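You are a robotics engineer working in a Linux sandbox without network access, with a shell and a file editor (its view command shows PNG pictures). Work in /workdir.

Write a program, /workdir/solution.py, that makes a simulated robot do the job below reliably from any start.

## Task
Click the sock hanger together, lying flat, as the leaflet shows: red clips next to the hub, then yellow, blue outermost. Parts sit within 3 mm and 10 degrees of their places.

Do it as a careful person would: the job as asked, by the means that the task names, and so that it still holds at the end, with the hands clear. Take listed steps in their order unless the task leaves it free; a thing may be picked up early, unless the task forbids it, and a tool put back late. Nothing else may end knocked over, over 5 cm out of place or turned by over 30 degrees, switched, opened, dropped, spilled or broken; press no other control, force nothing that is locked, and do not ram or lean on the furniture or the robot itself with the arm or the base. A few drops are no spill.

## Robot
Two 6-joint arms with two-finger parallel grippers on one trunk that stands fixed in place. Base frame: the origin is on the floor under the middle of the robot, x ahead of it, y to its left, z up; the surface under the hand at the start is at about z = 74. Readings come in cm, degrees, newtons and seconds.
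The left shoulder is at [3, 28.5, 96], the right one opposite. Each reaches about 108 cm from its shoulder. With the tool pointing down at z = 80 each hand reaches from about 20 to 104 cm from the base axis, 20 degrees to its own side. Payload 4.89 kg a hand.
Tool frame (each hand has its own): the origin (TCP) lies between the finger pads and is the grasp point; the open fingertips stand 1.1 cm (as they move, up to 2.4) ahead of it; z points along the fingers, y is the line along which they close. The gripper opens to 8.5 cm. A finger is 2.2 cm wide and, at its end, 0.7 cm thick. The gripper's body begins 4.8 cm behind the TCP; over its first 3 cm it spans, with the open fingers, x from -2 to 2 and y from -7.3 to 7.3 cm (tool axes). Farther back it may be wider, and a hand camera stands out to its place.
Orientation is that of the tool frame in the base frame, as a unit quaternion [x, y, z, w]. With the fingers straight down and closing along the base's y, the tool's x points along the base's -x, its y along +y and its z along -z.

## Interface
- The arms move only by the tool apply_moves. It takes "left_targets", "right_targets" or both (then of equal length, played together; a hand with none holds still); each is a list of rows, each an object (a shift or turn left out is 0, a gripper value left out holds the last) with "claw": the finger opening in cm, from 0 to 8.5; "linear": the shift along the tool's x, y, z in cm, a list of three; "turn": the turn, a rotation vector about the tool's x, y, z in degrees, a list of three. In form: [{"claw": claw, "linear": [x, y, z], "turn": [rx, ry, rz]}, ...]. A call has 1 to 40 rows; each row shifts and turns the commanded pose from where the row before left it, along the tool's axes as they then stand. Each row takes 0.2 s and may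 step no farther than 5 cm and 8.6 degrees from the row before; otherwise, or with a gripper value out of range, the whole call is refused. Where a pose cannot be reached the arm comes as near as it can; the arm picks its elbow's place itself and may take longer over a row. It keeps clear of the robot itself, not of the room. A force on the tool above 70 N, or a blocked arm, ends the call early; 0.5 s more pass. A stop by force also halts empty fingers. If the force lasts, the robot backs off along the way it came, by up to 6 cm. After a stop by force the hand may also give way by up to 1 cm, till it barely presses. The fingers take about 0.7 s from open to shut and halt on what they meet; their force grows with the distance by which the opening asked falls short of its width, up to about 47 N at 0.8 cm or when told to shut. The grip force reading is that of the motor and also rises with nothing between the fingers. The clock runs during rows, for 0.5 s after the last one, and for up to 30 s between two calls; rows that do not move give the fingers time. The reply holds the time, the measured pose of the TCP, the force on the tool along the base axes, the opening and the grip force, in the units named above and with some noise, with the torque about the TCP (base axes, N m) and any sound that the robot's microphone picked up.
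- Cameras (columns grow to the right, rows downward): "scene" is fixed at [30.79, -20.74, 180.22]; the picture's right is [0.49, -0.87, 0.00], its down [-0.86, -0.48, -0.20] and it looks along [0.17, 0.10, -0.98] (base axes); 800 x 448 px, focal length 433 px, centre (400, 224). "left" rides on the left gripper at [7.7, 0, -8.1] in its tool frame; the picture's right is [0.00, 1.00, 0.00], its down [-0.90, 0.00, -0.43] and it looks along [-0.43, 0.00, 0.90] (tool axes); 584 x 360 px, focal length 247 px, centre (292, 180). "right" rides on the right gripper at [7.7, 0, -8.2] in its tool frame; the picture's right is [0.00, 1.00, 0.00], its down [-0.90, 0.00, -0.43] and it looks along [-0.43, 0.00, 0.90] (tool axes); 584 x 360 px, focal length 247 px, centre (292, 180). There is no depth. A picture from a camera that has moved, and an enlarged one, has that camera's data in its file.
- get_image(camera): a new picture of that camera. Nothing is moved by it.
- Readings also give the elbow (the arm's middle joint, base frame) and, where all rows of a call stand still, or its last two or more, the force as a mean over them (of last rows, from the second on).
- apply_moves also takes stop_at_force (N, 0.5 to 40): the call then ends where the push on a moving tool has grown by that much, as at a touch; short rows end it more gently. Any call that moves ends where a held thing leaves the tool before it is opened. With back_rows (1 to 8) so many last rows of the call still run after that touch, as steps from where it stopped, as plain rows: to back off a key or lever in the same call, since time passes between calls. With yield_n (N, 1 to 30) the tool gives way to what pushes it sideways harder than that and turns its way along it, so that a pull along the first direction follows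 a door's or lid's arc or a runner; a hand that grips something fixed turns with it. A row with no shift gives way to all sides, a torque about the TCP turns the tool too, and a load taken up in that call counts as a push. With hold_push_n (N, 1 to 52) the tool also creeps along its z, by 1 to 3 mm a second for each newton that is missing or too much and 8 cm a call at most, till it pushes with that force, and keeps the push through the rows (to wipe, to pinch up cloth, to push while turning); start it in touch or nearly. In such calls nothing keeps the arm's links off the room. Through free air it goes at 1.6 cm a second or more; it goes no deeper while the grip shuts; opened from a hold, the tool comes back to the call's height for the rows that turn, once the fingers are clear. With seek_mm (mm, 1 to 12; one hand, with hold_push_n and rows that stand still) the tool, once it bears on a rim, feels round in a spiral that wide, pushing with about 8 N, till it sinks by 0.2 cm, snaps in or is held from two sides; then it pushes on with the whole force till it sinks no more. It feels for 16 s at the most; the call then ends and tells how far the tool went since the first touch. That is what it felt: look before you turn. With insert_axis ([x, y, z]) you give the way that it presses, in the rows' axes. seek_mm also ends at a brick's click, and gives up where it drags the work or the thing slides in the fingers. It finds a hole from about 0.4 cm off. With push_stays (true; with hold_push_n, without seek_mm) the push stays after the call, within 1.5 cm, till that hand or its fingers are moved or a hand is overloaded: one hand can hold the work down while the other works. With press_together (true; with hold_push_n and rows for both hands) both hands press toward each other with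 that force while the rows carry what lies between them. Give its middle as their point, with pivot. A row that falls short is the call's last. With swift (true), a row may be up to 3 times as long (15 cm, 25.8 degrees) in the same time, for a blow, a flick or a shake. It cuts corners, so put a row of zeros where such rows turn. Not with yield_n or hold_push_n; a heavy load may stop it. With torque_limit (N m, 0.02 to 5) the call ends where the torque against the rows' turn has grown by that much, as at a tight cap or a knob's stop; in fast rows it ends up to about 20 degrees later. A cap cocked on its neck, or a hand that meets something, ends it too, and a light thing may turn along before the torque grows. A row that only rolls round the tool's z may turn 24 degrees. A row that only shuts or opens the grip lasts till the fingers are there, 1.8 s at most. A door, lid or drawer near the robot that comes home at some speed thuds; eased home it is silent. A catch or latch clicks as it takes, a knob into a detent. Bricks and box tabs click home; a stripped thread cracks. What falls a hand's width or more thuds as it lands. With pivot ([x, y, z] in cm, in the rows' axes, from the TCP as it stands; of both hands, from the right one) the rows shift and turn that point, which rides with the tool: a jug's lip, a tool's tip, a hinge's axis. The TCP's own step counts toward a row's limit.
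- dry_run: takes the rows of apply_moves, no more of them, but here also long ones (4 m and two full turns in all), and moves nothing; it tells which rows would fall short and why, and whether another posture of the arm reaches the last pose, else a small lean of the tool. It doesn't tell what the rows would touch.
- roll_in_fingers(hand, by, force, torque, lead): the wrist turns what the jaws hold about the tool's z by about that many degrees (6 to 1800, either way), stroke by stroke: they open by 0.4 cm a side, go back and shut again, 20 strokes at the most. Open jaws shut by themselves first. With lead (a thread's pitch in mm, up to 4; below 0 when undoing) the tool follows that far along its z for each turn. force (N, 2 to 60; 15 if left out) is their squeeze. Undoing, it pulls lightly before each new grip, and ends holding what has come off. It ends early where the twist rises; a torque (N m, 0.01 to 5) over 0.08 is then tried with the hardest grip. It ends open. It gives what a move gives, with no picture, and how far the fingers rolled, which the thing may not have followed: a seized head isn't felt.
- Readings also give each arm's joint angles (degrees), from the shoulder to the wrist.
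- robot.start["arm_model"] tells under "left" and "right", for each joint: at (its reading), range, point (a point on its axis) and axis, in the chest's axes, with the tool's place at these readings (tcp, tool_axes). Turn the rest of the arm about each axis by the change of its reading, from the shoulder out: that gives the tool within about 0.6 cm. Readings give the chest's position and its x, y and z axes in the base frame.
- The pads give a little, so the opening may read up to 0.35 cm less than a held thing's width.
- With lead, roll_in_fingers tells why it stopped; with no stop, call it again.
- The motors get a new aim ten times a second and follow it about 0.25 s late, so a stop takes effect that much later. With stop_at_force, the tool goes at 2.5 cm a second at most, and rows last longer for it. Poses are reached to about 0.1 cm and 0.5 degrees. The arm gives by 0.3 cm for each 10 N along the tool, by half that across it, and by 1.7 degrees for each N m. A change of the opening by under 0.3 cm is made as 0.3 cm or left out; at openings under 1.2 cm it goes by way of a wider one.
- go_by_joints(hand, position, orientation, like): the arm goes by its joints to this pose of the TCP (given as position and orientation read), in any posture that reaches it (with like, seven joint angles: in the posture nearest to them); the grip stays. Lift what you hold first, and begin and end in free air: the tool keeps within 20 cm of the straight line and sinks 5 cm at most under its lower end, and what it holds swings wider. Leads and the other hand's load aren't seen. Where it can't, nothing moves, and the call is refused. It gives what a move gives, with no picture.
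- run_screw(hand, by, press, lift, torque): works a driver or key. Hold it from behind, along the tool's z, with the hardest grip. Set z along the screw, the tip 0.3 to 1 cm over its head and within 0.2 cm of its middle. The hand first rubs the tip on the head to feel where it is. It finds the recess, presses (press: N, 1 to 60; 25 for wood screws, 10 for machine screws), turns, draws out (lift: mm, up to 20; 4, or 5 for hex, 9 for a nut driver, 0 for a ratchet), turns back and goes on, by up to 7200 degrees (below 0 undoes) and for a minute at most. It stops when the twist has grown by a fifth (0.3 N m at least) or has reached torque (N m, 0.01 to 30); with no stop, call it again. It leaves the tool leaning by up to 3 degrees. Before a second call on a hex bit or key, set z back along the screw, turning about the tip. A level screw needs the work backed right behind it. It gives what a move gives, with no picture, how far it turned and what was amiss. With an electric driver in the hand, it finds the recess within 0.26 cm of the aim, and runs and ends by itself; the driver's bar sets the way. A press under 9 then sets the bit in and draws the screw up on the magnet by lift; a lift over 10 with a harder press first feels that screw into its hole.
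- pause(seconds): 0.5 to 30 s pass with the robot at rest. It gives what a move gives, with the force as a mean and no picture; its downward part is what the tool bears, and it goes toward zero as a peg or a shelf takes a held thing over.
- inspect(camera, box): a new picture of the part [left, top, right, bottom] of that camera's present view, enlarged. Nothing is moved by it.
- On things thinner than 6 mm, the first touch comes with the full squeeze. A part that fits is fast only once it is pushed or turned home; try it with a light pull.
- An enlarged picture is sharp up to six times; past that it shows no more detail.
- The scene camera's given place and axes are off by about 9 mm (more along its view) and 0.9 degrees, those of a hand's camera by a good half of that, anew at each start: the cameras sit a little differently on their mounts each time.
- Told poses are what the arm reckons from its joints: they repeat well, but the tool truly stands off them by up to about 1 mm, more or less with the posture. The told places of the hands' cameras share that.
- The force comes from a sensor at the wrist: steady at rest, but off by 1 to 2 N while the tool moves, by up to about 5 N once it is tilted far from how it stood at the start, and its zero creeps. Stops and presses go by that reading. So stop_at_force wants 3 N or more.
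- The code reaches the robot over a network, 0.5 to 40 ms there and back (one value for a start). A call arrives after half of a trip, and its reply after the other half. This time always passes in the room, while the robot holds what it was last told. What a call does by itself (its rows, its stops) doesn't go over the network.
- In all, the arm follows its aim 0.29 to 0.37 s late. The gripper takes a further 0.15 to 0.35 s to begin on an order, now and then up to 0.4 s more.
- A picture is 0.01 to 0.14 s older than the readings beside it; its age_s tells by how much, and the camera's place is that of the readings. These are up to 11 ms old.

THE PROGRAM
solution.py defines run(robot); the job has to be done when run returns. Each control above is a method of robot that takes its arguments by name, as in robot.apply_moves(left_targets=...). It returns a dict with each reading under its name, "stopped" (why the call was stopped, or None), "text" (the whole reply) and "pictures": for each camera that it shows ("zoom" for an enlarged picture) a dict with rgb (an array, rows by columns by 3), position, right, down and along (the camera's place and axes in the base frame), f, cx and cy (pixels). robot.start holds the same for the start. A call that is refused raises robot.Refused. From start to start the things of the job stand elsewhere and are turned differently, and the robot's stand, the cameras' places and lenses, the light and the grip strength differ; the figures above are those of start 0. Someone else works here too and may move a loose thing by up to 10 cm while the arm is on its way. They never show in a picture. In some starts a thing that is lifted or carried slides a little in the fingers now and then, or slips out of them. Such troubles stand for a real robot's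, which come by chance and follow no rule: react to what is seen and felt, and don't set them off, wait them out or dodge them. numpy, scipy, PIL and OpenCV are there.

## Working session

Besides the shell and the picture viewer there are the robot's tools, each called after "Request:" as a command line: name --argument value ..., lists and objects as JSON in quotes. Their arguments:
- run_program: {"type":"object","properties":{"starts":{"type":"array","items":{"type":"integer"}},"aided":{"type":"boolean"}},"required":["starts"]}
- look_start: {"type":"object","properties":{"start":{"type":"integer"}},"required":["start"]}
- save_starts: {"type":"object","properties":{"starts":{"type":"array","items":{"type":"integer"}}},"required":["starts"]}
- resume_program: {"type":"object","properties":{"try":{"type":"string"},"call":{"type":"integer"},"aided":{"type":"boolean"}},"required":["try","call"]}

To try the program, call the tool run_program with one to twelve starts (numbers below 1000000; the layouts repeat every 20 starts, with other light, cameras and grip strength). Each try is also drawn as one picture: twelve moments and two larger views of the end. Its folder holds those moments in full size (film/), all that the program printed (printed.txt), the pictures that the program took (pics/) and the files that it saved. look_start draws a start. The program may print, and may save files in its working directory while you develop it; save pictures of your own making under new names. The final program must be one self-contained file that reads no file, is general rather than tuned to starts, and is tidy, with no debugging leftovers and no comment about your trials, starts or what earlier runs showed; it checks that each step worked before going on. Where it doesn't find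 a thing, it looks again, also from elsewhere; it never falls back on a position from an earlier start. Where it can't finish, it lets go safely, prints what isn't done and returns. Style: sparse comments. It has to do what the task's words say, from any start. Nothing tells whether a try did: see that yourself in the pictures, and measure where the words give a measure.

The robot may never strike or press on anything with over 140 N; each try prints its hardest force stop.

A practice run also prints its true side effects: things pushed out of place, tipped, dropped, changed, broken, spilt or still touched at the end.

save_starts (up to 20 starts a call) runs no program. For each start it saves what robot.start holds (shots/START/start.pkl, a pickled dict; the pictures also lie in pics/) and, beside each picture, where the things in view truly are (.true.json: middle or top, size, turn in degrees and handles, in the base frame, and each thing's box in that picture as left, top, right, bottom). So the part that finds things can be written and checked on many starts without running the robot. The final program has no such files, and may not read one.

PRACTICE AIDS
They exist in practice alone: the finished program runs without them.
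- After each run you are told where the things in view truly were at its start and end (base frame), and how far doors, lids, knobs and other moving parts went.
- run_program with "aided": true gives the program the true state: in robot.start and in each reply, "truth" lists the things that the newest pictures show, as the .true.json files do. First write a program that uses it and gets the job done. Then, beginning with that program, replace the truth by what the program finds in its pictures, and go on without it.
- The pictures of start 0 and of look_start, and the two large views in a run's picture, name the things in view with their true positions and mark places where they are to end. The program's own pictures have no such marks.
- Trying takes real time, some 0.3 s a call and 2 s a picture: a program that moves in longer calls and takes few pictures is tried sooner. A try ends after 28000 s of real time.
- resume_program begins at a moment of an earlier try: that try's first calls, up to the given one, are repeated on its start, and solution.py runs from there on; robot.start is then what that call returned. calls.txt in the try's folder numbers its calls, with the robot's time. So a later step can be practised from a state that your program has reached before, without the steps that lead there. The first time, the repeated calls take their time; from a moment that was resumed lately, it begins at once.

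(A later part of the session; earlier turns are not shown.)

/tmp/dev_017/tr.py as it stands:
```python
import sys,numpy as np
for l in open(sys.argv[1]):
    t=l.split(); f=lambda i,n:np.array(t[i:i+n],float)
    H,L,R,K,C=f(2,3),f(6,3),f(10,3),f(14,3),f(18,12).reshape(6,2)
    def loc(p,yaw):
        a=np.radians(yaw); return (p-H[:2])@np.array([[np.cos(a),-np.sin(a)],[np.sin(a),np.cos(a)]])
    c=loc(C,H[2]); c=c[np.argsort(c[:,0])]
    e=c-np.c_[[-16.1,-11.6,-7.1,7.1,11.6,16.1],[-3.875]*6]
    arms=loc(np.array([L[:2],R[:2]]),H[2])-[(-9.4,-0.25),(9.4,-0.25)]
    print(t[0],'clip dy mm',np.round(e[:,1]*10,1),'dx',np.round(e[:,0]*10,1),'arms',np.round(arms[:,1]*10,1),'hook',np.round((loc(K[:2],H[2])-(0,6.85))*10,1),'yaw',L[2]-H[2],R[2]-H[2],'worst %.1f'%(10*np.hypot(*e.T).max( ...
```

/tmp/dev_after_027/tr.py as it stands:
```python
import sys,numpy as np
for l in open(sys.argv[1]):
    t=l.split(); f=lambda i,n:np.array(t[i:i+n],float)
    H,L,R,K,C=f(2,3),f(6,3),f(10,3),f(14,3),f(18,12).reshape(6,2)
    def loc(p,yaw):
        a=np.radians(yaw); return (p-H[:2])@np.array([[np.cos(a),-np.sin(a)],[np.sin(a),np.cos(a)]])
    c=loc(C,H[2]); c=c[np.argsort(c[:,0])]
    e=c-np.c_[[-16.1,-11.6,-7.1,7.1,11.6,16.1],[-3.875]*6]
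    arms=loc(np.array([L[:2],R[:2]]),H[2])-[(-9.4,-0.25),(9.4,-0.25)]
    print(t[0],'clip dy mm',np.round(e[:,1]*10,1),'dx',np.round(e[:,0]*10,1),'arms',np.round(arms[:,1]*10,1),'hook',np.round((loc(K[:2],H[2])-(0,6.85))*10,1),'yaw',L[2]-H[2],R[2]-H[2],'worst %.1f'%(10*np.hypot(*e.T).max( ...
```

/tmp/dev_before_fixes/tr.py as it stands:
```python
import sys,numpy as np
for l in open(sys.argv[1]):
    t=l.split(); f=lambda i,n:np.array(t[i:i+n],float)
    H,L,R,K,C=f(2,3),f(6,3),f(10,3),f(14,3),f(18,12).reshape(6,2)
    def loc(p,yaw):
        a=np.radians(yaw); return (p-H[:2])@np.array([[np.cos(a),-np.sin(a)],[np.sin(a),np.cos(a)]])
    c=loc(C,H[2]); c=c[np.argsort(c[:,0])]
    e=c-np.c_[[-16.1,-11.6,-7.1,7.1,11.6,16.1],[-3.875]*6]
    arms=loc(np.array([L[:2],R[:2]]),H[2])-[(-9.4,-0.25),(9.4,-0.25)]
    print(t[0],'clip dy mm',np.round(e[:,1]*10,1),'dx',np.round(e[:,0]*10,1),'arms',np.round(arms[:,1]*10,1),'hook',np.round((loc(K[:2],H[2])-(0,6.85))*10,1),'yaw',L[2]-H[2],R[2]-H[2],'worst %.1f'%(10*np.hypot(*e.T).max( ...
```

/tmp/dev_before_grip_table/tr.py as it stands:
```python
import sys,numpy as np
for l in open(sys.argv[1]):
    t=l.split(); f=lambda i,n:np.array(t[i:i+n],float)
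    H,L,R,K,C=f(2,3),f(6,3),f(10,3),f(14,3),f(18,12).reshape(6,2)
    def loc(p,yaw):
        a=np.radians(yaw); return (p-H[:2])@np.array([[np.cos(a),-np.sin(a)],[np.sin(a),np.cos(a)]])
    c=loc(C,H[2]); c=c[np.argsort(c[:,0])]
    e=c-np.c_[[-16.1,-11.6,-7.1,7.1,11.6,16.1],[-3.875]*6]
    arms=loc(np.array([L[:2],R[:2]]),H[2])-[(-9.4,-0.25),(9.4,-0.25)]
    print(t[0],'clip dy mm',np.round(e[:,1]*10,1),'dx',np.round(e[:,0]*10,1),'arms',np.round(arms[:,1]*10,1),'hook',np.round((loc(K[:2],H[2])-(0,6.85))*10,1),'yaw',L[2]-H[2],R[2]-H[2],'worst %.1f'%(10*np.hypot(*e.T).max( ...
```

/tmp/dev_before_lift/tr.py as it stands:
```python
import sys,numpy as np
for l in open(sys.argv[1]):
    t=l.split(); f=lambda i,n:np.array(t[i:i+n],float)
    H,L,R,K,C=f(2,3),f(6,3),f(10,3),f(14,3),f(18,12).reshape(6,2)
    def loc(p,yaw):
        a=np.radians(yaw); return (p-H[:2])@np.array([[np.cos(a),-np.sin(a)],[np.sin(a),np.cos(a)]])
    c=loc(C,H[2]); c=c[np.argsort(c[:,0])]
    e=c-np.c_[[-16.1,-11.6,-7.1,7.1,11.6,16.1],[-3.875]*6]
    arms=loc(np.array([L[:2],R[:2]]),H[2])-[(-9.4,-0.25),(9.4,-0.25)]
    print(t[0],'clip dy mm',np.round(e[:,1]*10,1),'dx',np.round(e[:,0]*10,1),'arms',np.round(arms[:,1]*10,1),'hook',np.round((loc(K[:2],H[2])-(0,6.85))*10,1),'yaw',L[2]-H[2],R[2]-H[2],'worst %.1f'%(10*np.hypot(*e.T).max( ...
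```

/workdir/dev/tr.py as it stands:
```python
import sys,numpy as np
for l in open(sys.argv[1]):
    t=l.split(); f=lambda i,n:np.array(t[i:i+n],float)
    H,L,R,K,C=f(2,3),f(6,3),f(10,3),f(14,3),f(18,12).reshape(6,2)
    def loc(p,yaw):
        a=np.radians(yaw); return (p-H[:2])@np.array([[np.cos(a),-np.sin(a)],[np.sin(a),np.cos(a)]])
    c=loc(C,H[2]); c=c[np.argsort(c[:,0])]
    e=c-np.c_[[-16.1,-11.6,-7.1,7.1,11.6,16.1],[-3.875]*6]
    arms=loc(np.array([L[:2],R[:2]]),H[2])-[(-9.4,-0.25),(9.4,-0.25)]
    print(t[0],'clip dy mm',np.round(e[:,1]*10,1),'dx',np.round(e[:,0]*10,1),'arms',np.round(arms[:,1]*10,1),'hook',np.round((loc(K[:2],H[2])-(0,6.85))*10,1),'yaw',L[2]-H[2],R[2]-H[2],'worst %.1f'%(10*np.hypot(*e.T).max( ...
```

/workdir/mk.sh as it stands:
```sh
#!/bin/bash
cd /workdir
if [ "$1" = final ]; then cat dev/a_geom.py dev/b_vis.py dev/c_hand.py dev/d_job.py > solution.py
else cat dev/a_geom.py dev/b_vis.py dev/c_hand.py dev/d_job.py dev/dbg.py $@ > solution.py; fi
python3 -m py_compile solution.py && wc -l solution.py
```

Request:
run_program --starts '[500,501,502,503,504,505,506,507,508,509]'

```text
start 500: the program ran to its end; ended at 544 s after 317 calls; force stops 0; side effects: none; picture: runs/028_start500/film.png
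truly, at the start (base frame, cm): hanger hub middle [60.3, -6.0, 75.0], turned -111.0 degrees; left hanger arm middle [57.4, 31.4, 75.2], turned 7.0 degrees; right hanger arm middle [57.6, 26.0, 75.2], turned 7.0 degrees; hanger hook middle [64.5, 20.9, 75.2], turned -83.0 degrees; hub cover middle [51.1, 19.4, 75.0], turned -83.0 degrees; red sock clip middle [64.3, -32.1, 75.1], turned -85.0 degrees; yellow sock clip middle [52.2, -43.5, 75.1], turned -85.0 degrees; blue sock clip middle [51.7, -38.3, 75.1], turned -85.0 degrees; red sock clip middle [65.1, -42.5, 75.1], turned -85.0 degrees; yellow sock clip middle [51.3, -33.1, 75.1], turned -85.0 degrees; blue sock clip middle [64.7, -37.3, 75.1], turned -85.0 degrees; grey clip tray middle [57.0, -37.9, 74.5], turned -85.0 degrees; grey arm tray middle [57.9, 25.5, 74.5], turned -83.0 degrees; sock hanger leaflet middle [89.4, -2.8, 87.3], turned -85.0 degrees
truly, at the end (base frame, cm): hanger hub middle [60.4, -5.9, 75.1], turned -112.0 degrees; left hanger arm middle [63.7, 2.9, 74.7], turned -112.0 degrees; right hanger arm middle [56.6, -14.5, 74.7], turned -112.0 degrees; hanger hook middle [66.8, -8.5, 74.7], turned -112.0 degrees; hub cover middle [60.4, -5.9, 76.0], turned 160.0 degrees; red sock clip middle [54.2, -11.0, 74.6], turned -112.0 degrees; yellow sock clip middle [61.2, 6.3, 74.6], turned -112.0 degrees; blue sock clip middle [50.8, -19.4, 74.6], turned -112.0 degrees; red sock clip middle [59.5, 2.2, 74.6], turned -113.0 degrees; yellow sock clip middle [52.5, -15.2, 74.6], turned -112.0 degrees; blue sock clip middle [62.8, 10.5, 74.6], turned -112.0 degrees; grey clip tray middle [57.0, -37.9, 74.5], turned -85.0 degrees; grey arm tray middle [57.4, 24.3, 74.5], turned -79.0 degrees
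Trying again: the hook slipped out
Trying again: the cover is not where it was
The hanger is clicked together.

start 501: the program ran to its end; ended at 443 s after 267 calls; force stops 0; side effects: none; picture: runs/028_start501/film.png
truly, at the start (base frame, cm): hanger hub middle [63.8, 1.7, 75.0], turned -75.0 degrees; left hanger arm middle [63.1, 35.9, 75.2], turned -6.0 degrees; right hanger arm middle [62.1, 30.5, 75.2], turned -6.0 degrees; hanger hook middle [67.6, 24.0, 75.2], turned -96.0 degrees; hub cover middle [54.2, 25.6, 75.0], turned -96.0 degrees; red sock clip middle [69.4, -27.9, 75.1], turned -95.0 degrees; yellow sock clip middle [55.5, -37.0, 75.1], turned -95.0 degrees; blue sock clip middle [55.9, -31.9, 75.1], turned -95.0 degrees; red sock clip middle [68.4, -38.2, 75.1], turned -95.0 degrees; yellow sock clip middle [56.4, -26.7, 75.1], turned -95.0 degrees; blue sock clip middle [68.9, -33.1, 75.1], turned -95.0 degrees; grey arm tray middle [62.3, 30.0, 74.5], turned -96.0 degrees; grey clip tray middle [61.2, -32.3, 74.5], turned -95.0 degrees; sock hanger leaflet middle [89.3, -4.7, 87.3], turned -90.0 degrees
truly, at the end (base frame, cm): hanger hub middle [63.5, 1.3, 75.1], turned -55.0 degrees; left hanger arm middle [57.9, 8.8, 74.7], turned -55.0 degrees; right hanger arm middle [68.7, -6.5, 74.7], turned -55.0 degrees; hanger hook middle [69.1, 5.2, 74.7], turned -56.0 degrees; hub cover middle [63.5, 1.3, 76.0], turned -145.0 degrees; red sock clip middle [64.4, -6.7, 74.6], turned -55.0 degrees; yellow sock clip middle [53.6, 8.5, 74.6], turned -55.0 degrees; blue sock clip middle [51.0, 12.2, 74.6], turned -55.0 degrees; red sock clip middle [56.2, 4.8, 74.6], turned -54.0 degrees; yellow sock clip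 middle [67.0, -10.4, 74.6], turned -56.0 degrees; blue sock clip middle [69.6, -14.1, 74.6], turned -55.0 degrees; grey clip tray middle [61.2, -32.3, 74.5], turned -95.0 degrees; grey arm tray middle [62.3, 30.0, 74.5], turned -96.0 degrees
The hanger is clicked together.

start 502: the program ran to its end; ended at 496 s after 291 calls; force stops 0; side effects: none; picture: runs/028_start502/film.png
truly, at the start (base frame, cm): hanger hub middle [49.7, 11.0, 75.0], turned -77.0 degrees; left hanger arm middle [45.2, 45.7, 75.2], turned 2.0 degrees; right hanger arm middle [44.9, 40.3, 75.2], turned 2.0 degrees; hanger hook middle [51.3, 34.6, 75.2], turned -88.0 degrees; hub cover middle [37.8, 34.3, 75.0], turned -88.0 degrees; red sock clip middle [52.7, -19.3, 75.1], turned -93.0 degrees; yellow sock clip middle [39.2, -29.0, 75.1], turned -93.0 degrees; blue sock clip middle [39.5, -23.8, 75.1], turned -93.0 degrees; red sock clip middle [52.2, -29.7, 75.1], turned -93.0 degrees; yellow sock clip middle [39.7, -18.6, 75.1], turned -93.0 degrees; blue sock clip middle [52.5, -24.5, 75.1], turned -93.0 degrees; grey arm tray middle [45.2, 39.7, 74.5], turned -88.0 degrees; grey clip tray middle [44.7, -24.1, 74.5], turned -93.0 degrees; sock hanger leaflet middle [75.6, 6.3, 87.3], turned -81.0 degrees
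truly, at the end (base frame, cm): hanger hub middle [47.2, 8.8, 75.1], turned -74.0 degrees; left hanger arm middle [44.4, 17.8, 74.7], turned -74.0 degrees; right hanger arm middle [49.5, -0.3, 74.7], turned -74.0 degrees; hanger hook middle [53.8, 10.7, 74.7], turned -74.0 degrees; hub cover middle [47.2, 8.8, 76.0], turned -101.0 degrees; red sock clip middle [45.4, 1.0, 74.6], turned -75.0 degrees; yellow sock clip middle [40.3, 18.9, 74.6], turned -74.0 degrees; blue sock clip middle [39.1, 23.3, 74.6], turned -74.0 degrees; red sock clip middle [41.6, 14.6, 74.6], turned -74.0 degrees; yellow sock clip middle [46.6, -3.4, 74.6], turned -75.0 degrees; blue sock clip middle [47.9, -7.7, 74.6], turned -74.0 degrees; grey arm tray middle [45.2, 39.7, 74.5], turned -88.0 degrees; grey clip tray middle [44.7, -24.1, 74.5], turned -93.0 degrees
Trying again: the blue clip of the left arm is not where it was
The hanger is clicked together.

start 503: the program ran to its end; ended at 454 s after 271 calls; force stops 0; side effects: none; picture: runs/028_start503/film.png
truly, at the start (base frame, cm): hanger hub middle [56.1, 5.8, 75.0], turned -95.0 degrees; left hanger arm middle [51.7, 46.0, 75.2], turned 0.0 degrees; right hanger arm middle [51.3, 40.6, 75.2], turned 0.0 degrees; hanger hook middle [57.4, 34.7, 75.2], turned -90.0 degrees; hub cover middle [44.0, 34.8, 75.0], turned -90.0 degrees; red sock clip middle [59.2, -17.3, 75.1], turned -91.0 degrees; yellow sock clip middle [46.1, -27.4, 75.1], turned -91.0 degrees; blue sock clip middle [46.1, -22.2, 75.1], turned -91.0 degrees; red sock clip middle [59.0, -27.7, 75.1], turned -91.0 degrees; yellow sock clip middle [46.2, -17.0, 75.1], turned -91.0 degrees; blue sock clip middle [59.1, -22.5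, 75.1], turned -91.0 degrees; grey clip tray middle [51.4, -22.3, 74.5], turned -91.0 degrees; grey arm tray middle [51.5, 40.0, 74.5], turned -90.0 degrees; sock hanger leaflet middle [82.7, 3.5, 87.3], turned -91.0 degrees
truly, at the end (base frame, cm): hanger hub middle [56.3, 8.0, 75.1], turned -116.0 degrees; left hanger arm middle [60.2, 16.6, 74.7], turned -116.0 degrees; right hanger arm middle [52.0, -0.3, 74.7], turned -116.0 degrees; hanger hook middle [62.5, 5.0, 74.7], turned -116.0 degrees; hub cover middle [56.3, 8.0, 76.0], turned -120.0 degrees; red sock clip middle [49.7, 3.4, 74.6], turned -117.0 degrees; yellow sock clip middle [58.0, 20.2, 74.6], turned -116.0 degrees; blue sock clip middle [45.8, -4.7, 74.6], turned -117.0 degrees; red sock clip middle [56.0, 16.1, 74.6], turned -116.0 degrees; yellow sock clip middle [47.8, -0.7, 74.6], turned -117.0 degrees; blue sock clip middle [59.9, 24.2, 74.6], turned -116.0 degrees; grey arm tray middle [51.5, 40.0, 74.5], turned -90.0 degrees; sock hanger leaflet middle [82.7, 3.5, 87.3], turned -91.0 degrees
The hanger is clicked together.

start 504: the program ran to its end; ended at 478 s after 283 calls; force stops 0; side effects: none; picture: runs/028_start504/film.png
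truly, at the start (base frame, cm): hanger hub middle [63.5, 6.4, 75.0], turned -87.0 degrees; left hanger arm middle [65.5, 46.2, 75.2], turned -2.0 degrees; right hanger arm middle [65.0, 40.8, 75.2], turned -2.0 degrees; hanger hook middle [71.0, 34.8, 75.2], turned -92.0 degrees; hub cover middle [57.5, 35.3, 75.0], turned -92.0 degrees; red sock clip middle [69.8, -17.8, 75.1], turned -92.0 degrees; yellow sock clip middle [56.3, -27.7, 75.1], turned -92.0 degrees; blue sock clip middle [56.6, -22.5, 75.1], turned -92.0 degrees; red sock clip middle [69.3, -28.2, 75.1], turned -92.0 degrees; yellow sock clip middle [56.8, -17.3, 75.1], turned -92.0 degrees; blue sock clip middle [69.5, -23.0, 75.1], turned -92.0 degrees; grey clip tray middle [61.8, -22.7, 74.5], turned -92.0 degrees; grey arm tray middle [65.2, 40.3, 74.5], turned -92.0 degrees
truly, at the end (base frame, cm): hanger hub middle [63.4, 9.6, 75.1], turned -86.0 degrees; left hanger arm middle [62.6, 19.0, 74.7], turned -86.0 degrees; right hanger arm middle [63.8, 0.2, 74.7], turned -86.0 degrees; hanger hook middle [70.2, 10.1, 74.7], turned -86.0 degrees; hub cover middle [63.4, 9.6, 76.0], turned -125.0 degrees; red sock clip middle [60.0, 2.2, 74.6], turned -85.0 degrees; yellow sock clip middle [58.8, 21.0, 74.6], turned -86.0 degrees; blue sock clip middle [58.5, 25.4, 74.6], turned -86.0 degrees; red sock clip middle [59.1, 16.5, 74.6], turned -86.0 degrees; yellow sock clip middle [60.3, -2.2, 74.6], turned -86.0 degrees; blue sock clip middle [60.6, -6.7, 74.6], turned -86.0 degrees; grey arm tray middle [65.2, 40.3, 74.5], turned -92.0 degrees; sock hanger leaflet middle [93.6, 2.3, 87.3], turned -74.0 degrees
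The hanger is clicked together.

start 505: the program ran to its end; ended at 498 s after 296 calls; force stops 0; side effects: none; picture: runs/028_start505/film.png
truly, at the start (base frame, cm): hanger hub middle [65.9, 0.1, 75.0], turned -104.0 degrees; left hanger arm middle [60.8, 36.0, 75.2], turned 3.0 degrees; right hanger arm middle [60.7, 30.6, 75.2], turned 3.0 degrees; hanger hook middle [67.1, 25.1, 75.2], turned -87.0 degrees; hub cover middle [53.7, 24.5, 75.0], turned -87.0 degrees; red sock clip middle [67.5, -29.0, 75.1], turned -90.0 degrees; yellow sock clip middle [54.5, -39.4, 75.1], turned -90.0 degrees; blue sock clip middle [54.5, -34.2, 75.1], turned -90.0 degrees; red sock clip middle [67.5, -39.4, 75.1], turned -90.0 degrees; yellow sock clip middle [54.5, -29.0, 75.1], turned -90.0 degrees; blue sock clip middle [67.5, -34.2, 75.1], turned -90.0 degrees; grey arm tray middle [60.9, 30.1, 74.5], turned -87.0 degrees; grey clip tray middle [59.8, -34.2, 74.5], turned -90.0 degrees; sock hanger leaflet middle [86.2, -4.0, 87.3], turned -89.0 degrees
truly, at the end (base frame, cm): hanger hub middle [60.4, -0.6, 75.1], turned -106.0 degrees; left hanger arm middle [62.7, 8.5, 74.7], turned -106.0 degrees; right hanger arm middle [57.5, -9.6, 74.7], turned -106.0 degrees; hanger hook middle [66.9, -2.5, 74.7], turned -106.0 degrees; hub cover middle [60.4, -0.6, 76.0], turned 163.0 degrees; red sock clip middle [54.7, -6.3, 74.6], turned -106.0 degrees; yellow sock clip middle [59.8, 11.6, 74.6], turned -106.0 degrees; blue sock clip middle [61.0, 16.0, 74.6], turned -106.0 degrees; red sock clip middle [58.6, 7.3, 74.6], turned -106.0 degrees; yellow sock clip middle [53.4, -10.7, 74.6], turned -106.0 degrees; blue sock clip middle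 [52.1, -15.0, 74.6], turned -106.0 degrees; grey clip tray middle [59.8, -34.2, 74.5], turned -90.0 degrees; grey arm tray middle [60.9, 30.1, 74.5], turned -87.0 degrees
The hanger is clicked together.

start 506: the program ran to its end; ended at 607 s after 357 calls; force stops 0; side effects: none; picture: runs/028_start506/film.png
truly, at the start (base frame, cm): hanger hub middle [64.8, -0.3, 75.0], turned -109.0 degrees; left hanger arm middle [60.2, 36.2, 75.2], turned 2.0 degrees; right hanger arm middle [60.0, 30.8, 75.2], turned 2.0 degrees; hanger hook middle [66.3, 25.1, 75.2], turned -88.0 degrees; hub cover middle [52.2, 24.0, 75.0], turned -47.0 degrees; red sock clip middle [66.5, -27.1, 75.1], turned -89.0 degrees; yellow sock clip middle [53.7, -37.6, 75.1], turned -89.0 degrees; blue sock clip middle [53.6, -32.4, 75.1], turned -89.0 degrees; red sock clip middle [66.7, -37.5, 75.1], turned -89.0 degrees; yellow sock clip middle [53.5, -27.2, 75.1], turned -89.0 degrees; blue sock clip middle [66.6, -32.3, 75.1], turned -89.0 degrees; grey clip tray middle [58.9, -32.4, 74.5], turned -89.0 degrees; grey arm tray middle [60.2, 30.2, 74.5], turned -88.0 degrees; sock hanger leaflet middle [87.8, -5.5, 87.3], turned -83.0 degrees
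truly, at the end (base frame, cm): hanger hub middle [59.9, -2.1, 75.1], turned -111.0 degrees; left hanger arm middle [62.9, 6.8, 74.7], turned -110.0 degrees; right hanger arm middle [56.2, -10.7, 74.7], turned -112.0 degrees; hanger hook middle [66.2, -4.5, 74.7], turned -111.0 degrees; hub cover middle [59.9, -2.1, 76.0], turned -64.0 degrees; red sock clip middle [53.7, -7.2, 74.6], turned -111.0 degrees; yellow sock clip middle [60.3, 10.2, 74.6], turned -110.0 degrees; blue sock clip middle [61.9, 14.4, 74.6], turned -110.0 degrees; red sock clip middle [58.7, 5.9, 74.6], turned -110.0 degrees; yellow sock clip middle [52.0, -11.4, 74.6], turned -111.0 degrees; blue sock clip middle [50.4, -15.6, 74.6], turned -111.0 degrees; grey clip tray middle [58.9, -32.4, 74.5], turned -89.0 degrees; grey arm tray middle [60.3, 30.3, 74.5], turned -88.0 degrees
Trying again: the red clip of the left arm is not where it was
Trying again: the fingers did not get the red clip of the left arm
Trying again: the fingers did not get the red clip of the left arm
Trying again: the red clip of the left arm is to be taken by its eye
Trying again: the red clip of the left arm did not click
The hanger is clicked together.

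start 507: the program ran to its end; ended at 500 s after 287 calls; force stops 0; side effects: none; picture: runs/028_start507/film.png
truly, at the start (base frame, cm): hanger hub middle [46.9, 2.3, 75.0], turned -110.0 degrees; left hanger arm middle [45.3, 41.2, 75.2], turned -3.0 degrees; right hanger arm middle [44.6, 35.8, 75.2], turned -3.0 degrees; hanger hook middle [50.5, 29.7, 75.2], turned -93.0 degrees; hub cover middle [37.1, 30.4, 75.0], turned -93.0 degrees; red sock clip middle [55.8, -21.5, 75.1], turned -82.0 degrees; yellow sock clip middle [44.3, -33.6, 75.1], turned -82.0 degrees; blue sock clip middle [43.6, -28.4, 75.1], turned -82.0 degrees; red sock clip middle [57.2, -31.8, 75.1], turned -82.0 degrees; yellow sock clip middle [42.9, -23.3, 75.1], turned -82.0 degrees; blue sock clip middle [56.5, -26.7, 75.1], turned -82.0 degrees; grey clip tray middle [48.8, -27.7, 74.5], turned -82.0 degrees; sock hanger leaflet middle [71.3, 7.4, 87.3], turned -89.0 degrees; grey arm tray middle [44.8, 35.2, 74.5], turned -93.0 degrees
truly, at the end (base frame, cm): hanger hub middle [44.6, 2.6, 75.1], turned -110.0 degrees; left hanger arm middle [47.6, 11.5, 74.7], turned -111.0 degrees; right hanger arm middle [41.1, -6.1, 74.7], turned -110.0 degrees; hanger hook middle [51.0, 0.3, 74.7], turned -110.0 degrees; hub cover middle [44.6, 2.6, 76.0], turned -115.0 degrees; red sock clip middle [38.5, -2.7, 74.6], turned -110.0 degrees; yellow sock clip middle [36.9, -6.9, 74.6], turned -110.0 degrees; blue sock clip middle [46.6, 19.1, 74.6], turned -111.0 degrees; red sock clip middle [43.4, 10.7, 74.6], turned -111.0 degrees; yellow sock clip middle [45.0, 14.9, 74.6], turned -110.0 degrees; blue sock clip middle [35.3, -11.1, 74.6], turned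 -110.0 degrees; grey arm tray middle [44.8, 35.2, 74.5], turned -93.0 degrees; grey clip tray middle [48.8, -27.7, 74.5], turned -82.0 degrees
The hanger is clicked together.

start 508: the program ran to its end; ended at 556 s after 324 calls; force stops 0; side effects: none; picture: runs/028_start508/film.png
truly, at the start (base frame, cm): hanger hub middle [60.7, -8.9, 75.0], turned -95.0 degrees; left hanger arm middle [55.9, 31.3, 75.2], turned 5.0 degrees; right hanger arm middle [56.0, 25.9, 75.2], turned 5.0 degrees; hanger hook middle [63.2, 19.9, 75.2], turned 88.0 degrees; hub cover middle [49.2, 19.5, 75.0], turned -85.0 degrees; red sock clip middle [63.9, -34.0, 75.1], turned -92.0 degrees; yellow sock clip middle [50.6, -44.0, 75.1], turned -92.0 degrees; blue sock clip middle [50.8, -38.8, 75.1], turned -92.0 degrees; red sock clip middle [63.6, -44.4, 75.1], turned -92.0 degrees; yellow sock clip middle [50.9, -33.6, 75.1], turned -92.0 degrees; blue sock clip middle [63.7, -39.2, 75.1], turned -92.0 degrees; sock hanger leaflet middle [86.0, -0.9, 87.3], turned -84.0 degrees; grey clip tray middle [56.0, -38.9, 74.5], turned -92.0 degrees; grey arm tray middle [56.2, 25.4, 74.5], turned -85.0 degrees
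truly, at the end (base frame, cm): hanger hub middle [61.4, -8.7, 75.1], turned -96.0 degrees; left hanger arm middle [62.0, 0.7, 74.7], turned -95.0 degrees; right hanger arm middle [60.2, -18.1, 74.7], turned -96.0 degrees; hanger hook middle [68.2, -9.4, 74.7], turned -95.0 degrees; hub cover middle [61.4, -8.7, 76.0], turned 168.0 degrees; red sock clip middle [56.8, -15.4, 74.6], turned -95.0 degrees; yellow sock clip middle [58.6, 3.2, 74.6], turned -95.0 degrees; blue sock clip middle [55.9, -24.4, 74.6], turned -96.0 degrees; red sock clip middle [58.2, -1.3, 74.6], turned -95.0 degrees; yellow sock clip middle [56.4, -19.9, 74.6], turned -95.0 degrees; blue sock clip middle [59.0, 7.6, 74.6], turned -95.0 degrees; grey clip tray middle [56.0, -38.9, 74.5], turned -92.0 degrees; grey arm tray middle [56.2, 25.4, 74.5], turned -85.0 degrees
Trying again: the cover did not click
Trying again: the yellow clip of the right arm is not where it was
The hanger is clicked together.

start 509: the program ran to its end; ended at 457 s after 270 calls; force stops 0; side effects: none; picture: runs/028_start509/film.png
truly, at the start (base frame, cm): hanger hub middle [64.1, -2.0, 75.0], turned -94.0 degrees; left hanger arm middle [61.6, 36.1, 75.2], turned 12.0 degrees; right hanger arm middle [62.3, 30.8, 75.2], turned 12.0 degrees; hanger hook middle [69.5, 26.3, 75.2], turned -78.0 degrees; hub cover middle [56.3, 23.6, 75.0], turned -78.0 degrees; red sock clip middle [68.1, -28.4, 75.1], turned -88.0 degrees; yellow sock clip middle [55.5, -39.2, 75.1], turned -88.0 degrees; blue sock clip middle [55.3, -34.0, 75.1], turned -88.0 degrees; red sock clip middle [68.4, -38.8, 75.1], turned -88.0 degrees; yellow sock clip middle [55.1, -28.9, 75.1], turned -88.0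 degrees; blue sock clip middle [68.3, -33.6, 75.1], turned -88.0 degrees; grey arm tray middle [62.6, 30.3, 74.5], turned -78.0 degrees; grey clip tray middle [60.6, -33.9, 74.5], turned -88.0 degrees; sock hanger leaflet middle [92.1, 1.3, 87.3], turned -85.0 degrees
truly, at the end (base frame, cm): hanger hub middle [64.2, -1.8, 75.1], turned -95.0 degrees; left hanger arm middle [64.6, 7.6, 74.7], turned -94.0 degrees; right hanger arm middle [63.2, -11.1, 74.7], turned -94.0 degrees; hanger hook middle [71.0, -2.3, 74.7], turned -94.0 degrees; hub cover middle [64.2, -1.8, 76.0], turned -174.0 degrees; red sock clip middle [59.7, -8.6, 74.6], turned -94.0 degrees; yellow sock clip middle [61.2, 10.1, 74.6], turned -94.0 degrees; blue sock clip middle [61.6, 14.6, 74.6], turned -94.0 degrees; red sock clip middle [60.9, 5.6, 74.6], turned -94.0 degrees; yellow sock clip middle [59.4, -13.1, 74.6], turned -94.0 degrees; blue sock clip middle [59.0, -17.5, 74.6], turned -94.0 degrees; grey clip tray middle [60.6, -33.9, 74.5], turned -88.0 degrees; grey arm tray middle [62.6, 30.3, 74.5], turned -78.0 degrees
The hanger is clicked together.
```

```bash
cd /workdir && head -2 dev/truth/017.txt; cat > dev/truth/028.txt <<'E'
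500 H 60.4 -5.9 -112 L 63.7 2.9 -112 R 56.6 -14.5 -112 K 66.8 -8.5 -112 C 54.2 -11.0 61.2 6.3 50.8 -19.4 59.5 2.2 52.5 -15.2 62.8 10.5
501 H 63.5 1.3 -55 L 57.9 8.8 -55 R 68.7 -6.5 -55 K 69.1 5.2 -56 C 64.4 -6.7 53.6 8.5 51.0 12.2 56.2 4.8 67.0 -10.4 69.6 -14.1
502 H 47.2 8.8 -74 L 44.4 17.8 -74 R 49.5 -0.3 -74 K 53.8 10.7 -74 C 45.4 1.0 40.3 18.9 39.1 23.3 41.6 14.6 46.6 -3.4 47.9 -7.7
503 H 56.3 8.0 -116 L 60.2 16.6 -116 R 52.0 -0.3 -116 K 62.5 5.0 -116 C 49.7 3.4 58.0 20.2 45.8 -4.7 56.0 16.1 47.8 -0.7 59.9 24.2
504 H 63.4 9.6 -86 L 62.6 19.0 -86 R 63.8 0.2 -86 K 70.2 10.1 -86 C 60.0 2.2 58.8 21.0 58.5 25.4 59.1 16.5 60.3 -2.2 60.6 -6.7
505 H 60.4 -0.6 -106 L 62.7 8.5 -106 R 57.5 -9.6 -106 K 66.9 -2.5 -106 C 54.7 -6.3 59.8 11.6 61.0 16.0 58.6 7.3 53.4 -10.7 52.1 -15.0
506 H 59.9 -2.1 -111 L 62.9 6.8 -110 R 56.2 -10.7 -112 K 66.2 -4.5 -111 C 53.7 -7.2 60.3 10.2 61.9 14.4 58.7 5.9 52.0 -11.4 50.4 -15.6
507 H 44.6 2.6 -110 L 47.6 11.5 -111 R 41.1 -6.1 -110 K 51.0 0.3 -110 C 38.5 -2.7 36.9 -6.9 46.6 19.1 43.4 10.7 45.0 14.9 35.3 -11.1
508 H 61.4 -8.7 -96 L 62.0 0.7 -95 R 60.2 -18.1 -96 K 68.2 -9.4 -95 C 56.8 -15.4 58.6 3.2 55.9 -24.4 58.2 -1.3 56.4 -19.9 59.0 7.6
509 H 64.2 -1.8 -95 L 64.6 7.6 -94 R 63.2 -11.1 -94 K 71.0 -2.3 -94 C 59.7 -8.6 61.2 10.1 61.6 14.6 60.9 5.6 59.4 -13.1 59.0 -17.5
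E
python3 dev/tr.py dev/truth/028.txt; head -c 1500 runs/028_start500/calls.txt
```

```text
101 H 61.8 -0.6 -71 L 58.4 8.2 -71 R 64.7 -9.6 -70 K 68.2 1.6 -71 C 60.5 -8.6 54.3 9.0 52.8 13.3 55.8 4.8 62.0 -12.9 63.5 -17.1
102 H 47.2 10.0 -75 L 44.5 19.0 -75 R 49.4 0.9 -75 K 53.8 11.8 -75 C 45.3 2.2 40.4 20.2 39.2 24.5 41.6 15.8 46.5 -2.2 47.7 -6.5
500 clip dy mm [-0.4  0.5  0.1  0.4  0.3  0.3] dx [-0.  -0.1 -0.7 -0.5 -0.2  0.1] arms [ 0.1 -0.5] hook [0.1 0.6] yaw 0.0 0.0 worst 0.7
501 clip dy mm [-1.1 -1.  -1.   0.2  0.3  0.4] dx [ 0.   0.2  0.5 -0.3 -0.1  0.1] arms [-0.4  0.4] hook [ 0.2 -0.3] yaw 0.0 0.0 worst 1.1
502 clip dy mm [ 0.9  0.3  0.9 -0.1 -0.6 -0. ] dx [-0.7 -0.1 -0.2 -1.  -0.4 -0.5] arms [ 0.4 -0.5] hook [-0.1  0.2] yaw 0.0 0.0 worst 1.1
503 clip dy mm [ 0.1  0.5  0.5 -0.4  0.5  0. ] dx [-0.4 -1.1 -0.5 -0.7 -0.5 -0.8] arms [-0.1  0.2] hook [-0.2  0.4] yaw 0.0 0.0 worst 1.2
504 clip dy mm [ 0.9  0.8  0.7 -0.3 -0.4 -0.6] dx [-0.  -0.9 -0.8  0.4 -0.4 -0.4] arms [ 1.1 -0.1] hook [-0.2 -0.3] yaw 0.0 0.0 worst 1.2
505 clip dy mm [-1.2 -0.6 -0.3 -0.3 -0.7 -1.3] dx [-0.2  0.4  0.  -0.5  0.4  0.3] arms [-0.5 -0.6] hook [ 0.3 -0.8] yaw 0.0 0.0 worst 1.4
506 clip dy mm [-1.7 -1.6 -1.1 -0.9 -1.7 -1.6] dx [-0.2 -0.3  0.6 -1.2 -0.9 -0.9] arms [-1.4 -1.2] hook [-0.2 -1.1] yaw 1.0 -1.0 worst 1.9
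507 clip dy mm [ 1.1  0.4 -0.2 -0.4 -1.1 -1.8] dx [-0.9 -1.  -1.  -0.3 -0.4 -0.5] arms [ 0.3 -0.6] hook [-0.3 -0.5] yaw -1.0 0.0 worst 1.8
508 clip dy mm [-2.2 -1.5 -0.8  0.   0.7  0.5] dx [1.4 0.6 0.8 0.4 0.6 0.9] arms [-1.4  0.4] hook [-0.1 -0.1] yaw 1.0 0.0 worst 2.6
509 clip dy mm [-1.4 -1.5 -0.6 -0.2  0.8  0.6] dx [-0.1  0.1  0.2  0.7  0.8 -0.1] arms [-1.7  0.6] hook [-0.9 -0.3] yaw 1.0 1.0 worst 1.5
1 2.7 s apply_moves
2 5.9 s apply_moves
3 5.9 s get_image
4 6.1 s inspect
5 7.3 s inspect
6 8.0 s inspect
7 9.0 s inspect
8 10.4 s inspect
9 10.8 s inspect
10 11.3 s inspect
11 16.3 s apply_moves
12 16.3 s get_image
13 22.2 s apply_moves
14 25.6 s apply_moves
15 25.6 s get_image
16 26.6 s inspect
17 27.3 s inspect
18 28.0 s inspect
19 28.6 s inspect
20 31.4 s apply_moves
21 31.4 s get_image
22 32.0 s inspect
23 36.0 s apply_moves
24 36.0 s inspect
25 40.7 s apply_moves
26 40.7 s inspect
27 47.0 s apply_moves
28 47.0 s inspect
29 51.2 s apply_moves
30 51.2 s inspect
31 54.1 s apply_moves
32 56.6 s apply_moves
33 58.2 s apply_moves
34 63.9 s apply_moves
35 69.9 s apply_moves
36 69.9 s inspect
37 74.7 s apply_moves
38 74.7 s inspect
39 80.9 s apply_moves
40 81.0 s inspect
41 85.0 s apply_moves
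42 85.0 s inspect
43 88.0 s apply_moves
44 90.8 s apply_moves
45 92.4 s apply_moves
46 98.6 s apply_moves
47 103.8 s apply_moves
48 103.8 s get_image
49 103.9 s inspect
50 109.6 s apply_moves
51 113.0 s apply_moves
52 113.0 s get_image
53 113.9 s inspect
54 114.6 s inspect
55 115.6 s inspect
56 117.0 s inspect
57 117.3 s inspect
58 117.9 s inspect
59 123.0 s apply_moves
60 123.0 s get_image
61 128.7 s apply_moves
62 132.2 s apply_moves
63 132.2 s get_image
64 133.1 s inspect
65 133.8 s inspect
66 134.5 s inspect
67 135.1 s inspect
68 137.9 s apply_moves
69 137.9 s get_image
70 138.5 s inspect
71 142.3 s apply_moves
72 146.7 s apply_moves
73 146.7 s inspect
74 149.0 s apply_moves
75 151.2 s
```

View /workdir/runs/028_start500/film.png

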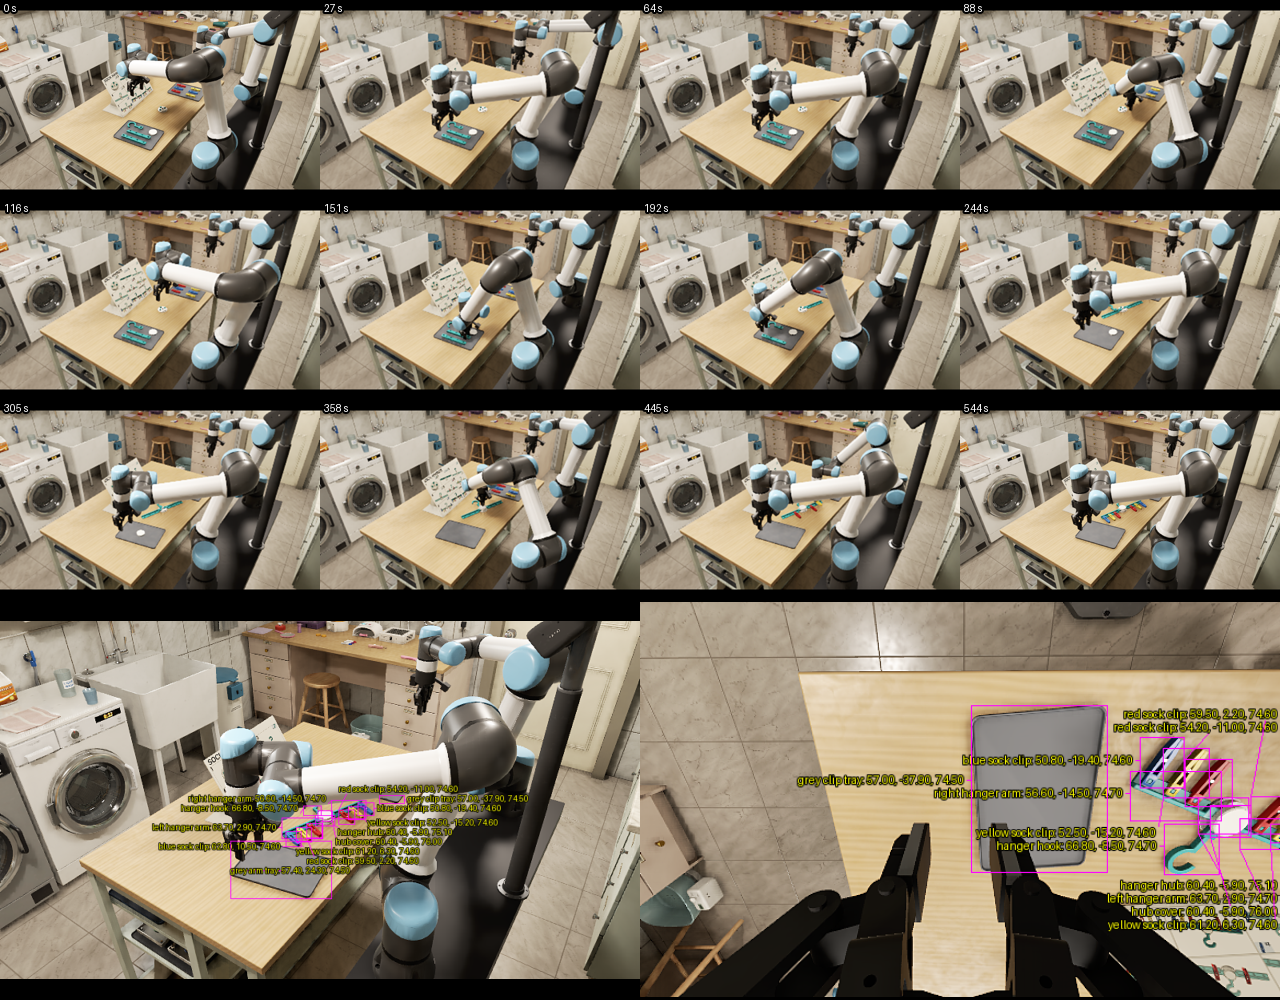

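```bash
cd /workdir && ./mk.sh
```

```text
1361 solution.py
```

Request:
run_program --starts '[500,506,508]'

```text
start 500: the program ran to its end; ended at 438 s after 257 calls; force stops 0; side effects: none; picture: runs/029_start500/film.png
truly, at the start (base frame, cm): hanger hub middle [60.3, -6.0, 75.0], turned -111.0 degrees; left hanger arm middle [57.4, 31.4, 75.2], turned 7.0 degrees; right hanger arm middle [57.6, 26.0, 75.2], turned 7.0 degrees; hanger hook middle [64.5, 20.9, 75.2], turned -83.0 degrees; hub cover middle [51.1, 19.4, 75.0], turned -83.0 degrees; red sock clip middle [64.3, -32.1, 75.1], turned -85.0 degrees; yellow sock clip middle [52.2, -43.5, 75.1], turned -85.0 degrees; blue sock clip middle [51.7, -38.3, 75.1], turned -85.0 degrees; red sock clip middle [65.1, -42.5, 75.1], turned -85.0 degrees; yellow sock clip middle [51.3, -33.1, 75.1], turned -85.0 degrees; blue sock clip middle [64.7, -37.3, 75.1], turned -85.0 degrees; grey clip tray middle [57.0, -37.9, 74.5], turned -85.0 degrees; grey arm tray middle [57.9, 25.5, 74.5], turned -83.0 degrees; sock hanger leaflet middle [89.4, -2.8, 87.3], turned -85.0 degrees
truly, at the end (base frame, cm): hanger hub middle [60.5, -6.0, 75.1], turned -111.0 degrees; left hanger arm middle [63.6, 2.8, 74.7], turned -111.0 degrees; right hanger arm middle [56.8, -14.7, 74.7], turned -111.0 degrees; hanger hook middle [66.9, -8.5, 74.7], turned -111.0 degrees; hub cover middle [60.5, -6.0, 76.0], turned 165.0 degrees; red sock clip middle [54.3, -11.3, 74.6], turned -111.0 degrees; yellow sock clip middle [61.0, 6.2, 74.6], turned -111.0 degrees; blue sock clip middle [51.0, -19.7, 74.6], turned -111.0 degrees; red sock clip middle [59.4, 2.0, 74.6], turned -112.0 degrees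; yellow sock clip middle [52.7, -15.5, 74.6], turned -111.0 degrees; blue sock clip middle [62.6, 10.4, 74.6], turned -111.0 degrees; grey clip tray middle [57.0, -37.9, 74.5], turned -85.0 degrees; grey arm tray middle [57.9, 25.5, 74.5], turned -83.0 degrees
The hanger is clicked together.

start 506: the program ran to its end; ended at 498 s after 293 calls; force stops 0; side effects: none; picture: runs/029_start506/film.png
truly, at the start (base frame, cm): hanger hub middle [64.8, -0.3, 75.0], turned -109.0 degrees; left hanger arm middle [60.2, 36.2, 75.2], turned 2.0 degrees; right hanger arm middle [60.0, 30.8, 75.2], turned 2.0 degrees; hanger hook middle [66.3, 25.1, 75.2], turned -88.0 degrees; hub cover middle [52.2, 24.0, 75.0], turned -47.0 degrees; red sock clip middle [66.5, -27.1, 75.1], turned -89.0 degrees; yellow sock clip middle [53.7, -37.6, 75.1], turned -89.0 degrees; blue sock clip middle [53.6, -32.4, 75.1], turned -89.0 degrees; red sock clip middle [66.7, -37.5, 75.1], turned -89.0 degrees; yellow sock clip middle [53.5, -27.2, 75.1], turned -89.0 degrees; blue sock clip middle [66.6, -32.3, 75.1], turned -89.0 degrees; grey clip tray middle [58.9, -32.4, 74.5], turned -89.0 degrees; grey arm tray middle [60.2, 30.2, 74.5], turned -88.0 degrees; sock hanger leaflet middle [87.8, -5.5, 87.3], turned -83.0 degrees
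truly, at the end (base frame, cm): hanger hub middle [60.4, -1.9, 75.1], turned -110.0 degrees; left hanger arm middle [63.4, 7.1, 74.7], turned -110.0 degrees; right hanger arm middle [57.0, -10.6, 74.7], turned -110.0 degrees; hanger hook middle [66.9, -4.2, 74.7], turned -110.0 degrees; hub cover middle [60.4, -1.9, 76.0], turned -74.0 degrees; red sock clip middle [54.4, -7.2, 74.6], turned -110.0 degrees; yellow sock clip middle [60.7, 10.4, 74.6], turned -110.0 degrees; blue sock clip middle [62.2, 14.6, 74.6], turned -109.0 degrees; red sock clip middle [59.2, 6.1, 74.6], turned -110.0 degrees; yellow sock clip middle [52.9, -11.5, 74.6], turned -110.0 degrees; blue sock clip middle [51.4, -15.7, 74.6], turned -110.0 degrees; grey clip tray middle [58.9, -32.4, 74.5], turned -89.0 degrees; grey arm tray middle [60.4, 30.5, 74.5], turned -89.0 degrees
Trying again: the hook slipped out
The hanger is clicked together.

start 508: the program ran to its end; ended at 546 s after 321 calls; force stops 0; side effects: none; picture: runs/029_start508/film.png
truly, at the start (base frame, cm): hanger hub middle [60.7, -8.9, 75.0], turned -95.0 degrees; left hanger arm middle [55.9, 31.3, 75.2], turned 5.0 degrees; right hanger arm middle [56.0, 25.9, 75.2], turned 5.0 degrees; hanger hook middle [63.2, 19.9, 75.2], turned 88.0 degrees; hub cover middle [49.2, 19.5, 75.0], turned -85.0 degrees; red sock clip middle [63.9, -34.0, 75.1], turned -92.0 degrees; yellow sock clip middle [50.6, -44.0, 75.1], turned -92.0 degrees; blue sock clip middle [50.8, -38.8, 75.1], turned -92.0 degrees; red sock clip middle [63.6, -44.4, 75.1], turned -92.0 degrees; yellow sock clip middle [50.9, -33.6, 75.1], turned -92.0 degrees; blue sock clip middle [63.7, -39.2, 75.1], turned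 -92.0 degrees; sock hanger leaflet middle [86.0, -0.9, 87.3], turned -84.0 degrees; grey clip tray middle [56.0, -38.9, 74.5], turned -92.0 degrees; grey arm tray middle [56.2, 25.4, 74.5], turned -85.0 degrees
truly, at the end (base frame, cm): hanger hub middle [61.3, -9.0, 75.1], turned -96.0 degrees; left hanger arm middle [62.0, 0.4, 74.7], turned -96.0 degrees; right hanger arm middle [60.0, -18.3, 74.7], turned -96.0 degrees; hanger hook middle [68.1, -9.7, 74.7], turned -95.0 degrees; hub cover middle [61.3, -9.0, 76.0], turned -98.0 degrees; red sock clip middle [56.7, -15.7, 74.6], turned -95.0 degrees; yellow sock clip middle [58.6, 2.9, 74.6], turned -96.0 degrees; blue sock clip middle [55.7, -24.6, 74.6], turned -96.0 degrees; red sock clip middle [58.1, -1.6, 74.6], turned -96.0 degrees; yellow sock clip middle [56.2, -20.1, 74.6], turned -96.0 degrees; blue sock clip middle [59.1, 7.4, 74.6], turned -96.0 degrees; grey clip tray middle [56.0, -38.9, 74.5], turned -92.0 degrees; grey arm tray middle [56.2, 25.4, 74.5], turned -85.0 degrees
Trying again: the left arm slipped out
Trying again: the yellow clip of the right arm is not where it was
The hanger is clicked together.
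```

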